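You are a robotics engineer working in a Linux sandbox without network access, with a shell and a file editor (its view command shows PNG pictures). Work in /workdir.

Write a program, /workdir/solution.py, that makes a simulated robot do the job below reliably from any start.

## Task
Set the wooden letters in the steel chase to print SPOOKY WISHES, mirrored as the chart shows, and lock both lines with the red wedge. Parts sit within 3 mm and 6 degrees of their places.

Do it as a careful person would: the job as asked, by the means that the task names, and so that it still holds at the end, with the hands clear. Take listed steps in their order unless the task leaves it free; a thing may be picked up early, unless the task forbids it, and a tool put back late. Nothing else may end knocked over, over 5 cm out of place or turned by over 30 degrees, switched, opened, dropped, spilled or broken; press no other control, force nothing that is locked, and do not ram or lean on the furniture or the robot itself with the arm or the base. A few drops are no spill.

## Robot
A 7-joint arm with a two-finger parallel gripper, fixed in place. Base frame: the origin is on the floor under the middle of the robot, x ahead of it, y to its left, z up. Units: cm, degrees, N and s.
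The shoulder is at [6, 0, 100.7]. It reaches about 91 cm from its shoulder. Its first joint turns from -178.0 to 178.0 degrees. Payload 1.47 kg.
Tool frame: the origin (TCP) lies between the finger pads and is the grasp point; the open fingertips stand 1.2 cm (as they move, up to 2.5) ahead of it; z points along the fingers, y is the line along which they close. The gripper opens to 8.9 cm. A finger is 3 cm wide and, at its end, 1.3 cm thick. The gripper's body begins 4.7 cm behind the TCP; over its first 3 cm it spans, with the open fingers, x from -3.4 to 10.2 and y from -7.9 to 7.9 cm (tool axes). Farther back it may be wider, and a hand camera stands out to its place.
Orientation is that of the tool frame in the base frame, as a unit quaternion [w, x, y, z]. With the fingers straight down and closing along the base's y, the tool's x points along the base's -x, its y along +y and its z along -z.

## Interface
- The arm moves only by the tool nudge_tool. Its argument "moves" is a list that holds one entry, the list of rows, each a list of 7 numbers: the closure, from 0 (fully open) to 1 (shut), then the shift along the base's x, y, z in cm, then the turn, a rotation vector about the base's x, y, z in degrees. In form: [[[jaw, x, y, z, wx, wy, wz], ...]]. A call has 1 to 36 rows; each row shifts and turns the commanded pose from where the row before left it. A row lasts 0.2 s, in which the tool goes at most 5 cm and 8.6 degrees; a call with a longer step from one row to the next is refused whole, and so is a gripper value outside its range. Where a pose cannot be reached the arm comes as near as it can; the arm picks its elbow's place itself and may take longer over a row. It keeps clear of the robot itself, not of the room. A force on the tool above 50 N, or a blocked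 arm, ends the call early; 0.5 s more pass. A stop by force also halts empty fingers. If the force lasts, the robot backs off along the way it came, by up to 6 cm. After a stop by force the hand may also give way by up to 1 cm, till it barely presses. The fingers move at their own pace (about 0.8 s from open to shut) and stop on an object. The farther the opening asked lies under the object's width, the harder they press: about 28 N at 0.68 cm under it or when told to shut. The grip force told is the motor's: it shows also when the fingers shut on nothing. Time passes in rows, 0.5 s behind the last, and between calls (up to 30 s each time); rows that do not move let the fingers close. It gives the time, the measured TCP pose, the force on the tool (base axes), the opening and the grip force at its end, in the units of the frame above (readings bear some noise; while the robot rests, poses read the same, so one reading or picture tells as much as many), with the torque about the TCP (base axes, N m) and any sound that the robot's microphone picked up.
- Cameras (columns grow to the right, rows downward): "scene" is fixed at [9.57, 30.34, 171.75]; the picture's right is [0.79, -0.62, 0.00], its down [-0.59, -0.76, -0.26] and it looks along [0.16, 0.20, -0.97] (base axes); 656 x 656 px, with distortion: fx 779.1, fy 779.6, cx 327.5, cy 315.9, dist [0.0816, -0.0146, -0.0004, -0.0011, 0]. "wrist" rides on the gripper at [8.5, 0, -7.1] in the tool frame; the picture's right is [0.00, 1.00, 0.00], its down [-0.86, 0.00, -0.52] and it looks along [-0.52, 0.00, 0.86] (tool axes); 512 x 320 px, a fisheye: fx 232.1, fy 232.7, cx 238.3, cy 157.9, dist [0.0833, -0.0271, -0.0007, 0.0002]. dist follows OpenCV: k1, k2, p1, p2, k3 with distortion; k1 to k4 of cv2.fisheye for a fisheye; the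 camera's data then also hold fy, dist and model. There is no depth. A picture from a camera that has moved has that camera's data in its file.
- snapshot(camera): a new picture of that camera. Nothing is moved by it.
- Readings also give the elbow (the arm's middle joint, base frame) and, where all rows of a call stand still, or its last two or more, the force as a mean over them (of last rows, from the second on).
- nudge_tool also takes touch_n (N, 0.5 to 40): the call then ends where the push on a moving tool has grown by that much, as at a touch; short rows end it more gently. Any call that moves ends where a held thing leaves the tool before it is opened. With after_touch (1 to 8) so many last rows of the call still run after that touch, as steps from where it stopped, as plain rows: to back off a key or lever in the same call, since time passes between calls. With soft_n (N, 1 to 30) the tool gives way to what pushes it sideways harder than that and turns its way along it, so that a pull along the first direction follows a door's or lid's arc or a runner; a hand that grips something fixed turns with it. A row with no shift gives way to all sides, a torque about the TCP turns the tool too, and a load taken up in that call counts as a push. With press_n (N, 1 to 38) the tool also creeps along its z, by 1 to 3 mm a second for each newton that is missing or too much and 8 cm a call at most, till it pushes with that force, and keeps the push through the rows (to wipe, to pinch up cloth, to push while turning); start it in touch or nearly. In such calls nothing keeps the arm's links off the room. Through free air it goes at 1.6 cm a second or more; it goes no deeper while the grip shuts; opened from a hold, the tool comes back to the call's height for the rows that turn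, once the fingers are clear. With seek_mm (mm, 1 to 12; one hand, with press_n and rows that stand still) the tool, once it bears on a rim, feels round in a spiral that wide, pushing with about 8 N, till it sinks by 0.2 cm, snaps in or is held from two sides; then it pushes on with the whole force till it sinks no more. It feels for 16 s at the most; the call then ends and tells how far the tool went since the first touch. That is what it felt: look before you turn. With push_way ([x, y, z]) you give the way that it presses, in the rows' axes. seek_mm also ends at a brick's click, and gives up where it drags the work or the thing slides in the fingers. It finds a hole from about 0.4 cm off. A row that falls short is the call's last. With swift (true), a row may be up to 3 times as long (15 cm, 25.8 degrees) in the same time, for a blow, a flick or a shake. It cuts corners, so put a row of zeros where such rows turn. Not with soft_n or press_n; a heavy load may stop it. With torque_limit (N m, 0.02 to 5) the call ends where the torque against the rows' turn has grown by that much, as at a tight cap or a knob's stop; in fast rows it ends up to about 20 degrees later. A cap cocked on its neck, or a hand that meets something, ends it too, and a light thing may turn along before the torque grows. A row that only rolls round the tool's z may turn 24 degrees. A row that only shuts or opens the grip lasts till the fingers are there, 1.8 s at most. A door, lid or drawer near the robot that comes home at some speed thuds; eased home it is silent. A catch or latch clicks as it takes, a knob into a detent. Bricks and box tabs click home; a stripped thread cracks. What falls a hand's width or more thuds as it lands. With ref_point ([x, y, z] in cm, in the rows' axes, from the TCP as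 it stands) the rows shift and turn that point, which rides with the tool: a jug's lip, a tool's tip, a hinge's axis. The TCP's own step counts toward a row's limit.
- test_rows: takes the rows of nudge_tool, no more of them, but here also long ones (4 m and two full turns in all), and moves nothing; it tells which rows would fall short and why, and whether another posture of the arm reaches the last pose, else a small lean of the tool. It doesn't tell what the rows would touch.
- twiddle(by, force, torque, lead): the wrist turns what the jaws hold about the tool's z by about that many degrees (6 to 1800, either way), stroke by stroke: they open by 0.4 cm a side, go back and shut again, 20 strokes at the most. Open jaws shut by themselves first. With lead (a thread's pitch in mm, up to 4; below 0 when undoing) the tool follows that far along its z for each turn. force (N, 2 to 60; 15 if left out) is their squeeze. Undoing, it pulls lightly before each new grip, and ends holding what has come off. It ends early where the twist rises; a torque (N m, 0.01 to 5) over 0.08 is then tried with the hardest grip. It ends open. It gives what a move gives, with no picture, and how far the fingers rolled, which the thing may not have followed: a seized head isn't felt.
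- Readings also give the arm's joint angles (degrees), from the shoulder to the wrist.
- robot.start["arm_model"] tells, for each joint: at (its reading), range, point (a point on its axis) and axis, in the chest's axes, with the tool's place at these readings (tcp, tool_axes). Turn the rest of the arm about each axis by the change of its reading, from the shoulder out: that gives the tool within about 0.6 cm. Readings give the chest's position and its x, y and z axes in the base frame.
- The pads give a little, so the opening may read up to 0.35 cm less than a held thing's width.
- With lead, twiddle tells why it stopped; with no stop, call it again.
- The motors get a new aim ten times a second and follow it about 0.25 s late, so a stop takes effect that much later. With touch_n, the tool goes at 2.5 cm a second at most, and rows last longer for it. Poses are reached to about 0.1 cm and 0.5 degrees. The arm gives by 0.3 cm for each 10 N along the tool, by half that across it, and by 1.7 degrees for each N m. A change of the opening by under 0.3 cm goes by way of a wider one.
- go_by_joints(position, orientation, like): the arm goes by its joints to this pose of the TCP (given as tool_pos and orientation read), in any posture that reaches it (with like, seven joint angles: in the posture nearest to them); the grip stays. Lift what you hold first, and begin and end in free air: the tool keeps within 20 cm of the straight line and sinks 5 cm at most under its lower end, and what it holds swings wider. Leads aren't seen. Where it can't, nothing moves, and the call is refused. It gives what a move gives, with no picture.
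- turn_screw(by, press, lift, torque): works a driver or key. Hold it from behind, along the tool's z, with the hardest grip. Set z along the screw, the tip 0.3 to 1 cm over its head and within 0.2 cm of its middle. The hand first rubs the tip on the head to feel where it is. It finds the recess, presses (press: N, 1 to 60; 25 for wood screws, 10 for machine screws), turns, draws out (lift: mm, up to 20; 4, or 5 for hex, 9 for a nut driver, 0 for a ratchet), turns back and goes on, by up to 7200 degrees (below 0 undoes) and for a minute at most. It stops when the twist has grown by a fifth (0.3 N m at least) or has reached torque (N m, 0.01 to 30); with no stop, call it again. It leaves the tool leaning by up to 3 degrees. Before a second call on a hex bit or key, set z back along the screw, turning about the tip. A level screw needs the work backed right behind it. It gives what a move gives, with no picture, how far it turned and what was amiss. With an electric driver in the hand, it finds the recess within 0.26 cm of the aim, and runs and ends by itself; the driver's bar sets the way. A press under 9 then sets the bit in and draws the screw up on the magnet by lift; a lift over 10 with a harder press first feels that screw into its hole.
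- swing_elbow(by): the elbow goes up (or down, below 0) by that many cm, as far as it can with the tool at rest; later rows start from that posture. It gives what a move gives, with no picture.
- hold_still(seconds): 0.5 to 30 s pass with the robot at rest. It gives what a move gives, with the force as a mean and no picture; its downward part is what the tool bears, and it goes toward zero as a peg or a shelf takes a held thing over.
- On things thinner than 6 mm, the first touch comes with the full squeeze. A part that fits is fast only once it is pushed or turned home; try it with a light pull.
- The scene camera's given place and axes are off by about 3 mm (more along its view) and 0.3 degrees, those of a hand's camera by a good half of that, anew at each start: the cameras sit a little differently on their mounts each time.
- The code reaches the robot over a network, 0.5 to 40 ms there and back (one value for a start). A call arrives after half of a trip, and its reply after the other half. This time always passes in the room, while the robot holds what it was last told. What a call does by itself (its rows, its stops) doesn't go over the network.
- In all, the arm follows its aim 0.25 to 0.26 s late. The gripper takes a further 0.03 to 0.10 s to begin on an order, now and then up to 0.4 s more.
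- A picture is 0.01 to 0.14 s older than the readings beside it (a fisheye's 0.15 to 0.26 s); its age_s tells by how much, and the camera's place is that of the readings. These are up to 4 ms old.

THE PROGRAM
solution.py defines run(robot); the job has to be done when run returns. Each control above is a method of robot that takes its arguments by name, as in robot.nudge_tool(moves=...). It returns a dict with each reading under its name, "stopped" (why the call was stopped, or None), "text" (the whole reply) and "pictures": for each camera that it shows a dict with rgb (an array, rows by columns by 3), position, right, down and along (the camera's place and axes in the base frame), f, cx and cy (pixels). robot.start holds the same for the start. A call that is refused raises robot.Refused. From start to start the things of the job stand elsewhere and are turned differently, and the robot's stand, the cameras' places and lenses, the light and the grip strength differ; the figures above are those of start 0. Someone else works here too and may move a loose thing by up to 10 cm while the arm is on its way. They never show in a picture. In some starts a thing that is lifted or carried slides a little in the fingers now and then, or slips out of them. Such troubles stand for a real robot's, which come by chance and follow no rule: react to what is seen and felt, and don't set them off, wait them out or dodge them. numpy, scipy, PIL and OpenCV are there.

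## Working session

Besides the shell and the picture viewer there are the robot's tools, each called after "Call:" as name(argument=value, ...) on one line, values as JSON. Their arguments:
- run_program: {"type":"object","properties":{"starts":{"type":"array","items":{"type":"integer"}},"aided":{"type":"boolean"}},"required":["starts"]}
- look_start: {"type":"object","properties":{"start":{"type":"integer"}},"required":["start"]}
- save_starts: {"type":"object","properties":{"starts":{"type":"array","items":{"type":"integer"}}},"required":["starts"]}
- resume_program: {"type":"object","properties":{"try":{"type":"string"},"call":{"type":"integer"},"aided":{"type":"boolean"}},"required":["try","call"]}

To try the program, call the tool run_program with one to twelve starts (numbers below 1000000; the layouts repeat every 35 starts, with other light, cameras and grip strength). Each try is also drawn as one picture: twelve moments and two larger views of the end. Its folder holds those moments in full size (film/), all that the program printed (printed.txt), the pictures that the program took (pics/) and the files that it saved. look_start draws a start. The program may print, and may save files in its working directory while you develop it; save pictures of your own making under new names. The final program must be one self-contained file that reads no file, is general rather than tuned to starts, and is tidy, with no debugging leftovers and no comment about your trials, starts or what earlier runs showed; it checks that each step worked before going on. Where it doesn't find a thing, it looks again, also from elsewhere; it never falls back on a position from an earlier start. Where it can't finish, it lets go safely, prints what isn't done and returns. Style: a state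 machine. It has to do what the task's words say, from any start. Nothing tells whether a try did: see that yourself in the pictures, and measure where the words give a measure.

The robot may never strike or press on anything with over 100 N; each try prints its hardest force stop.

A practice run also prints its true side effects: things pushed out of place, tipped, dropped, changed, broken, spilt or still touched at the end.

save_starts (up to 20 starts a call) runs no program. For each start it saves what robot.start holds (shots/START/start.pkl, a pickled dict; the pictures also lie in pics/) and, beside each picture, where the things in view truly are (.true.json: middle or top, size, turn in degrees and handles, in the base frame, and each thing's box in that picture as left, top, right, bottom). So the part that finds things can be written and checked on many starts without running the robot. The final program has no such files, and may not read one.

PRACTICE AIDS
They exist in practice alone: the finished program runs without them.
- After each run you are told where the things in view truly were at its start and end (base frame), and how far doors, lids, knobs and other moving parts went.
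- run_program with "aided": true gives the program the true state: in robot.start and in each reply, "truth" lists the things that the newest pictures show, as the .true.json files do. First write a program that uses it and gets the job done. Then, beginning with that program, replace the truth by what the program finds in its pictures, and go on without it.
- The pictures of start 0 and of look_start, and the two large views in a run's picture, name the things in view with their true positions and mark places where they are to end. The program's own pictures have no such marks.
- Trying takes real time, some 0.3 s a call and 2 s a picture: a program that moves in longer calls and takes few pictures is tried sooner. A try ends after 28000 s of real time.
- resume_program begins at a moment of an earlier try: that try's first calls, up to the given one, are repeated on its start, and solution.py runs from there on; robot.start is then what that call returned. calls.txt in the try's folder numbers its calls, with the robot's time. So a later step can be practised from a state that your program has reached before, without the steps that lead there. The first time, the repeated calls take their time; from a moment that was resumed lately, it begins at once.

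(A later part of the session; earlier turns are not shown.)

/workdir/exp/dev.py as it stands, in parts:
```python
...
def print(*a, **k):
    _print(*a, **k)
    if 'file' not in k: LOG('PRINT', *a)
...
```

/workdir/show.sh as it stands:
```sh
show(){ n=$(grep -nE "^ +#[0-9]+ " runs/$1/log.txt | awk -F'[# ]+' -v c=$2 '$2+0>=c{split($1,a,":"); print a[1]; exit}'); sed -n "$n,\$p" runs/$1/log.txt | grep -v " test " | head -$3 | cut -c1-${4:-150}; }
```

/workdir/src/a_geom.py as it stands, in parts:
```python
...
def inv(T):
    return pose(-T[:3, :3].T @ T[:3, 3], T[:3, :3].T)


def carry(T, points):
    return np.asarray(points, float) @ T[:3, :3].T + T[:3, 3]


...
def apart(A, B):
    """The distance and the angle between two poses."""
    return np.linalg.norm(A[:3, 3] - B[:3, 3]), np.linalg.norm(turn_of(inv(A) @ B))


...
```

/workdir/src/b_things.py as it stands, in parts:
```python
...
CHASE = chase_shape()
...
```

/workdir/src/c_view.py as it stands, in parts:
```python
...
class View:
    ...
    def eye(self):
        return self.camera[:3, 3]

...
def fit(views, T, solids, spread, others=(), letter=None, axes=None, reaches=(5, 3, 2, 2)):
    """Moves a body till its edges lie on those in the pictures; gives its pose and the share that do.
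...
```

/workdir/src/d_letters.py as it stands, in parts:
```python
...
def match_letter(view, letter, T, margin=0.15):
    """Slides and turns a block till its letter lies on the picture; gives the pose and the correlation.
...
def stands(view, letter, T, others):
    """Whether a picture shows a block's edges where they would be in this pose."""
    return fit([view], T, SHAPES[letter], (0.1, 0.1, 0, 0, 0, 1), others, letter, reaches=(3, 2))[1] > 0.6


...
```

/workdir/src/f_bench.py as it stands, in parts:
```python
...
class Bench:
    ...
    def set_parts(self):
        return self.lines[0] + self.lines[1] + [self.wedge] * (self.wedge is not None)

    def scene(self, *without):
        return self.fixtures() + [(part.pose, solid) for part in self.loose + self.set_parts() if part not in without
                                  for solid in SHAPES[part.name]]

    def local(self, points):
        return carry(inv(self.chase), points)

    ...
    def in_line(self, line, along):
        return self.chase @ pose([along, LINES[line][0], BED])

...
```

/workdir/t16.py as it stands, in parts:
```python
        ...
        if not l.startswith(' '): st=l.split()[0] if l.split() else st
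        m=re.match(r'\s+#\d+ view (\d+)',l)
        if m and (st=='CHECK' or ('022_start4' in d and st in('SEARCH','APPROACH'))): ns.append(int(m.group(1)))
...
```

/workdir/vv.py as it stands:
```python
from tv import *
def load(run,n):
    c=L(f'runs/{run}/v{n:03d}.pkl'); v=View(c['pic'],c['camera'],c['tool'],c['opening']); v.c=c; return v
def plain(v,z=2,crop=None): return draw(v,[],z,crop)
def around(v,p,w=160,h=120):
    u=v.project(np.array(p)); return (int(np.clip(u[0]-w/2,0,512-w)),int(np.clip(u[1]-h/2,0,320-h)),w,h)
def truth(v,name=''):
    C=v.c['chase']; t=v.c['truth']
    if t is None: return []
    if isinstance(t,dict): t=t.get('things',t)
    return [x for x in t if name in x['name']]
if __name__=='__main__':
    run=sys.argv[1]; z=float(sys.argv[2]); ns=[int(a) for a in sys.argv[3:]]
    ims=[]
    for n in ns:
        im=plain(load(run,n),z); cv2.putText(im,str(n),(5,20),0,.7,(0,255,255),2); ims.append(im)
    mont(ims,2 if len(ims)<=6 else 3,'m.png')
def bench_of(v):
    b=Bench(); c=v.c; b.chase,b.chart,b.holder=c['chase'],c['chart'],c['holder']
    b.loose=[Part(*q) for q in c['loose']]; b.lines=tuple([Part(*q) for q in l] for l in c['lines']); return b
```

Call:
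run_program(starts=[250,260,232,230,242,229], aided=true)

```text
start 250: the program ran to its end; ended at 614 s after 405 calls; force stops 0; side effects: none; picture: runs/033_start250/film.png
truly, at the start (base frame, cm): letter s block middle [34.6, 65.0, 76.2], turned 17.0 degrees; letter p block middle [18.8, 48.1, 76.2], turned 61.0 degrees; letter o block middle [15.4, 51.8, 76.2], turned 69.0 degrees; letter o block middle [48.9, 44.9, 76.2], turned -108.0 degrees; letter k block middle [41.5, 46.5, 76.2], turned -118.0 degrees; letter y block middle [25.5, 62.1, 76.2], turned 112.0 degrees; letter w block middle [35.6, 29.5, 76.2], turned -157.0 degrees; letter i block middle [50.4, 39.5, 76.2], turned -123.0 degrees; letter s block middle [32.9, 35.0, 76.2], turned -173.0 degrees; letter h block middle [33.4, 55.6, 76.2], turned 176.0 degrees; letter e block middle [42.7, 32.2, 76.2], turned -54.0 degrees; letter s block middle [26.7, 50.8, 76.2], turned -95.0 degrees; locking wedge middle [35.1, 42.2, 77.0], turned -146.0 degrees
truly, at the end (base frame, cm): letter s block middle [7.5, 64.5, 76.7], turned -45.0 degrees; letter p block middle [16.9, 61.8, 76.7], turned -45.0 degrees; letter o block middle [15.5, 63.3, 76.7], turned 135.0 degrees; letter o block middle [14.0, 64.8, 76.7], turned -45.0 degrees; letter k block middle [12.5, 66.3, 76.7], turned -45.0 degrees; letter y block middle [10.9, 67.8, 76.7], turned -45.0 degrees; letter w block middle [14.4, 57.6, 76.7], turned -45.0 degrees; letter i block middle [12.9, 59.2, 76.7], turned -45.0 degrees; letter s block middle [18.2, 60.5, 76.7], turned -45.0 degrees; letter h block middle [10.3, 61.7, 76.7], turned 135.0 degrees; letter e block middle [8.8, 63.2, 76.7], turned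 -45.0 degrees; letter s block middle [11.8, 60.3, 76.7], turned -45.0 degrees; locking wedge middle [8.0, 67.4, 77.5], turned -45.0 degrees; type chart middle [12.1, 77.8, 83.1], turned -44.0 degrees; pen pot middle [44.9, 64.0, 79.9], turned 135.0 degrees; swing lid middle [45.5, 84.5, 88.7], turned to 0.0 degrees (shut 0.0, open 80.0)
truly, parts that move: desk lamp switch slides from 0 (shut) to 2 (open) mm: -0 at the start, -0 to -0 on the way, -0 at the end; swing lid turns from 0 (shut) to 80 (open) degrees: 0 at the start, 0 to 0 on the way, 0 at the end
SPOOKY WISHES is set and locked.
time 614 calls 405 views 56

start 260: the program ran to its end; ended at 1423 s after 835 calls; force stops 0; side effects: none; picture: runs/033_start260/film.png
truly, at the start (base frame, cm): letter s block middle [47.8, 38.7, 76.2], turned 92.0 degrees; letter p block middle [31.0, 43.2, 76.2], turned -128.0 degrees; letter o block middle [38.7, 47.9, 76.2], turned 168.0 degrees; letter o block middle [31.2, 29.9, 76.2], turned 174.0 degrees; letter k block middle [27.4, 34.8, 76.2], turned 60.0 degrees; letter y block middle [23.8, 54.1, 76.2], turned 162.0 degrees; letter w block middle [25.2, 45.4, 76.2], turned 19.0 degrees; letter i block middle [31.0, 55.5, 76.2], turned 161.0 degrees; letter s block middle [18.5, 46.6, 76.2], turned 88.0 degrees; letter h block middle [28.2, 58.9, 76.2], turned -55.0 degrees; letter e block middle [21.6, 38.4, 76.2], turned 43.0 degrees; letter s block middle [39.1, 33.4, 76.2], turned 21.0 degrees; locking wedge middle [36.3, 39.6, 77.0], turned 94.0 degrees; desk lamp middle [63.9, 56.2, 97.8], turned 135.0 degrees; pen pot middle [44.9, 56.9, 79.9], turned 135.0 degrees; desk lamp switch middle [55.5, 54.4, 77.2], slid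 to -0.0 (shut 0.0, open 0.2)
truly, at the end (base frame, cm): letter s block middle [7.5, 57.5, 76.7], turned -45.0 degrees; letter p block middle [16.9, 54.7, 76.7], turned -45.0 degrees; letter o block middle [14.0, 57.7, 76.7], turned 135.0 degrees; letter o block middle [15.4, 56.2, 76.7], turned -45.0 degrees; letter k block middle [12.5, 59.2, 76.7], turned -45.0 degrees; letter y block middle [10.9, 60.8, 76.7], turned -45.0 degrees; letter w block middle [14.4, 50.5, 76.7], turned -45.0 degrees; letter i block middle [12.9, 52.1, 76.7], turned 135.0 degrees; letter s block middle [11.8, 53.2, 76.7], turned -45.0 degrees; letter h block middle [10.3, 54.7, 76.7], turned -45.0 degrees; letter e block middle [8.8, 56.2, 76.7], turned -45.0 degrees; letter s block middle [18.2, 53.4, 76.7], turned -45.0 degrees; locking wedge middle [7.9, 60.5, 77.5], turned 135.0 degrees; type chart middle [14.1, 68.3, 83.1], turned -45.0 degrees; pen pot middle [44.9, 56.9, 79.9], turned 135.0 degrees; swing lid middle [45.5, 77.4, 88.7], turned to 0.0 degrees (shut 0.0, open 80.0)
truly, parts that move: desk lamp switch slides from 0 (shut) to 2 (open) mm: -0 at the start, -0 to -0 on the way, -0 at the end; swing lid turns from 0 (shut) to 80 (open) degrees: 0 at the start, 0 to 0 on the way, 0 at the end; supply spool turns from 0 (shut) to 360 (open) degrees: 0 at the start, 0 to 0 on the way, 0 at the end
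grasp: the fingers did not close on P
bring: the arm was stopped on its way
bring: the arm was stopped on its way
bring: the arm was stopped on its way
SPOOKY WISHES is set and locked.
time 1423 calls 835 views 120

start 232: the program ran to its end; ended at 768 s after 1197 calls; force stops 0; side effects: none; picture: runs/033_start232/film.png
truly, at the start (base frame, cm): letter s block middle [49.7, 51.3, 76.2], turned -167.0 degrees; letter p block middle [25.3, 57.9, 76.2], turned -159.0 degrees; letter o block middle [36.8, 69.3, 76.2], turned 25.0 degrees; letter o block middle [32.4, 41.2, 76.2], turned -29.0 degrees; letter k block middle [28.0, 48.7, 76.2], turned 100.0 degrees; letter y block middle [30.3, 71.5, 76.2], turned 154.0 degrees; letter w block middle [32.7, 54.1, 76.2], turned 70.0 degrees; letter i block middle [23.7, 51.4, 76.2], turned -101.0 degrees; letter s block middle [31.8, 60.9, 76.2], turned 138.0 degrees; letter h block middle [15.2, 58.2, 76.2], turned 105.0 degrees; letter e block middle [23.8, 67.8, 76.2], turned 69.0 degrees; letter s block middle [37.3, 45.3, 76.2], turned 156.0 degrees; locking wedge middle [41.4, 43.5, 77.4], turned -45.0 degrees
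truly, at the end (base frame, cm): letter s block middle [7.5, 71.6, 76.7], turned -45.0 degrees; letter p block middle [16.9, 68.9, 76.7], turned -45.0 degrees; letter o block middle [15.5, 70.3, 76.7], turned 135.0 degrees; letter o block middle [14.0, 71.8, 76.7], turned 135.0 degrees; letter k block middle [12.5, 73.4, 76.7], turned -45.0 degrees; letter y block middle [10.9, 74.9, 76.7], turned -45.0 degrees; letter w block middle [14.4, 64.7, 76.7], turned -45.0 degrees; letter i block middle [12.9, 66.3, 76.7], turned -45.0 degrees; letter s block middle [11.8, 67.4, 76.7], turned -45.0 degrees; letter h block middle [10.3, 68.8, 76.7], turned 135.0 degrees; letter e block middle [8.8, 70.3, 76.7], turned -45.0 degrees; letter s block middle [18.2, 67.6, 76.7], turned -45.0 degrees; locking wedge middle [7.9, 74.6, 77.5], turned -45.0 degrees; type chart middle [10.2, 86.3, 83.1], turned -20.0 degrees; pen pot middle [44.9, 71.1, 79.9], turned 135.0 degrees; swing lid middle [45.5, 91.6, 88.7], turned to 0.0 degrees (shut 0.0, open 80.0)
truly, parts that move: desk lamp switch slides from 0 (shut) to 2 (open) mm: -0 at the start, -0 to -0 on the way, -0 at the end; swing lid turns from 0 (shut) to 80 (open) degrees: 0 at the start, 0 to 0 on the way, 0 at the end
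approach: the arm was stopped on its way
SPOOKY WISHES is set and locked.
time 768 calls 1197 views 68

start 230: the program ran to its end; ended at 616 s after 417 calls; force stops 0; side effects: none; picture: runs/033_start230/film.png
truly, at the start (base frame, cm): letter s block middle [53.3, 38.4, 76.2], turned 118.0 degrees; letter p block middle [32.9, 36.4, 76.2], turned -86.0 degrees; letter o block middle [42.1, 52.0, 76.2], turned 138.0 degrees; letter o block middle [27.3, 63.4, 76.2], turned 155.0 degrees; letter k block middle [42.0, 36.5, 76.2], turned 38.0 degrees; letter y block middle [35.9, 58.3, 76.2], turned -173.0 degrees; letter w block middle [37.4, 47.1, 76.2], turned -31.0 degrees; letter i block middle [49.0, 47.3, 76.2], turned 1.0 degrees; letter s block middle [38.7, 40.9, 76.2], turned 16.0 degrees; letter h block middle [43.5, 44.2, 76.2], turned -27.0 degrees; letter e block middle [27.8, 49.7, 76.2], turned -90.0 degrees; letter s block middle [20.6, 49.0, 76.2], turned 106.0 degrees; locking wedge middle [41.3, 23.0, 75.8], turned 81.0 degrees
truly, at the end (base frame, cm): letter s block middle [11.1, 61.1, 76.7], turned -45.0 degrees; letter p block middle [20.5, 58.3, 76.7], turned -45.0 degrees; letter o block middle [17.5, 61.2, 76.7], turned 135.0 degrees; letter o block middle [19.0, 59.7, 76.7], turned 135.0 degrees; letter k block middle [16.0, 62.8, 76.7], turned -45.0 degrees; letter y block middle [14.5, 64.3, 76.7], turned -45.0 degrees; letter w block middle [18.0, 54.1, 76.7], turned -45.0 degrees; letter i block middle [16.4, 55.6, 76.7], turned 135.0 degrees; letter s block middle [21.7, 56.9, 76.7], turned -45.0 degrees; letter h block middle [13.8, 58.2, 76.7], turned -45.0 degrees; letter e block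 middle [12.4, 59.7, 76.7], turned -45.0 degrees; letter s block middle [15.3, 56.7, 76.7], turned -45.0 degrees; locking wedge middle [11.4, 64.0, 77.5], turned -45.0 degrees; type chart middle [15.0, 76.0, 83.1], turned -25.0 degrees; pen pot middle [48.4, 60.5, 79.9], turned 135.0 degrees; swing lid middle [49.1, 81.0, 88.7], turned to 0.0 degrees (shut 0.0, open 80.0)
truly, parts that move: desk lamp switch slides from 0 (shut) to 2 (open) mm: -0 at the start, -0 to -0 on the way, -0 at the end; swing lid turns from 0 (shut) to 80 (open) degrees: 0 at the start, 0 to 0 on the way, 0 at the end
SPOOKY WISHES is set and locked.
time 616 calls 417 views 60

start 242: the program ran to its end; ended at 1196 s after 765 calls; force stops 0; side effects: none; picture: runs/033_start242/film.png
truly, at the start (base frame, cm): letter s block middle [80.4, 9.3, 76.2], turned -175.0 degrees; letter p block middle [61.4, 15.1, 76.2], turned -107.0 degrees; letter o block middle [64.2, 8.1, 76.2], turned -156.0 degrees; letter o block middle [75.1, -15.2, 76.2], turned -131.0 degrees; letter k block middle [61.0, -6.5, 76.2], turned 85.0 degrees; letter y block middle [77.8, -4.0, 76.2], turned 34.0 degrees; letter w block middle [72.6, -8.1, 76.2], turned 19.0 degrees; letter i block middle [69.8, -17.4, 76.2], turned -134.0 degrees; letter s block middle [63.5, 2.9, 76.2], turned 83.0 degrees; letter h block middle [70.2, -1.0, 76.2], turned 93.0 degrees; letter e block middle [59.3, 7.9, 76.2], turned 160.0 degrees; letter s block middle [72.7, 8.5, 76.2], turned 125.0 degrees; locking wedge middle [65.0, -13.5, 77.4], turned -90.0 degrees
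truly, at the end (base frame, cm): letter s block middle [61.0, 30.4, 76.7], turned -90.0 degrees; letter p block middle [65.6, 21.8, 76.7], turned -90.0 degrees; letter o block middle [65.6, 23.8, 76.7], turned 90.0 degrees; letter o block middle [65.7, 25.9, 76.7], turned -90.0 degrees; letter k block middle [65.7, 28.1, 76.7], turned -90.0 degrees; letter y block middle [65.7, 30.3, 76.7], turned -90.0 degrees; letter w block middle [60.9, 20.6, 76.7], turned -90.0 degrees; letter i block middle [60.9, 22.8, 76.7], turned -90.0 degrees; letter s block middle [65.7, 19.9, 76.7], turned -90.0 degrees; letter h block middle [60.9, 26.4, 76.7], turned -90.0 degrees; letter e block middle [60.9, 28.5, 76.7], turned -90.0 degrees; letter s block middle [60.9, 24.3, 76.7], turned -90.0 degrees; locking wedge middle [63.3, 32.2, 77.5], turned 90.0 degrees; type chart middle [77.7, 26.4, 83.1], turned -116.0 degrees; pen pot middle [87.2, 3.2, 79.9], turned 94.0 degrees; swing lid middle [101.9, 17.6, 88.7], turned to 0.0 degrees (shut 0.0, open 80.0)
truly, parts that move: desk lamp switch slides from 0 (shut) to 2 (open) mm: -0 at the start, -0 to -0 on the way, -0 at the end; swing lid turns from 0 (shut) to 80 (open) degrees: 0 at the start, 0 to 0 on the way, 0 at the end
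grasp: the fingers did not close on P
insert: the arm was stopped on its way
grasp: the fingers did not close on O
check: not seen in place: O
approach: O is not where it was seen
SPOOKY WISHES is set and locked.
time 1196 calls 765 views 127

start 229: the program ran to its end; ended at 757 s after 496 calls; force stops 0; side effects: none; picture: runs/033_start229/film.png
truly, at the start (base frame, cm): letter s block middle [42.6, 59.0, 76.2], turned -49.0 degrees; letter p block middle [26.2, 49.4, 76.2], turned 103.0 degrees; letter o block middle [40.4, 33.9, 76.2], turned 78.0 degrees; letter o block middle [41.1, 51.0, 76.2], turned -74.0 degrees; letter k block middle [51.8, 44.8, 76.2], turned 68.0 degrees; letter y block middle [46.2, 55.1, 76.2], turned -19.0 degrees; letter w block middle [33.4, 44.4, 76.2], turned -130.0 degrees; letter i block middle [32.3, 50.3, 76.2], turned -31.0 degrees; letter s block middle [43.1, 45.5, 76.2], turned 143.0 degrees; letter h block middle [34.1, 65.2, 76.2], turned 64.0 degrees; letter e block middle [26.1, 58.0, 76.2], turned -143.0 degrees; letter s block middle [31.3, 60.2, 76.2], turned -123.0 degrees; locking wedge middle [44.9, 39.9, 77.4], turned -45.0 degrees
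truly, at the end (base frame, cm): letter s block middle [11.1, 68.1, 76.7], turned -45.0 degrees; letter p block middle [20.4, 65.4, 76.7], turned -45.0 degrees; letter o block middle [17.5, 68.2, 76.7], turned -45.0 degrees; letter o block middle [19.0, 66.8, 76.7], turned -45.0 degrees; letter k block middle [15.9, 69.8, 76.7], turned -45.0 degrees; letter y block middle [14.4, 71.3, 76.7], turned -45.0 degrees; letter w block middle [18.0, 61.2, 76.7], turned -45.0 degrees; letter i block middle [16.4, 62.7, 76.7], turned -45.0 degrees; letter s block middle [21.8, 64.1, 76.7], turned -45.0 degrees; letter h block middle [13.9, 65.3, 76.7], turned 135.0 degrees; letter e block middle [12.3, 66.8, 76.7], turned -45.0 degrees; letter s block middle [15.3, 63.8, 76.7], turned -45.0 degrees; locking wedge middle [11.5, 71.0, 77.5], turned -45.0 degrees; type chart middle [20.6, 77.8, 83.1], turned -42.0 degrees; pen pot middle [48.4, 67.5, 79.9], turned 135.0 degrees; swing lid middle [49.1, 88.0, 88.7], turned to 0.0 degrees (shut 0.0, open 80.0)
truly, parts that move: desk lamp switch slides from 0 (shut) to 2 (open) mm: -0 at the start, -0 to -0 on the way, -0 at the end; swing lid turns from 0 (shut) to 80 (open) degrees: 0 at the start, 0 to 0 on the way, 0 at the end
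bring: the arm was stopped on its way
insert: S has slipped
grasp: the fingers did not close on S
SPOOKY WISHES is set and locked.
time 757 calls 496 views 66
```

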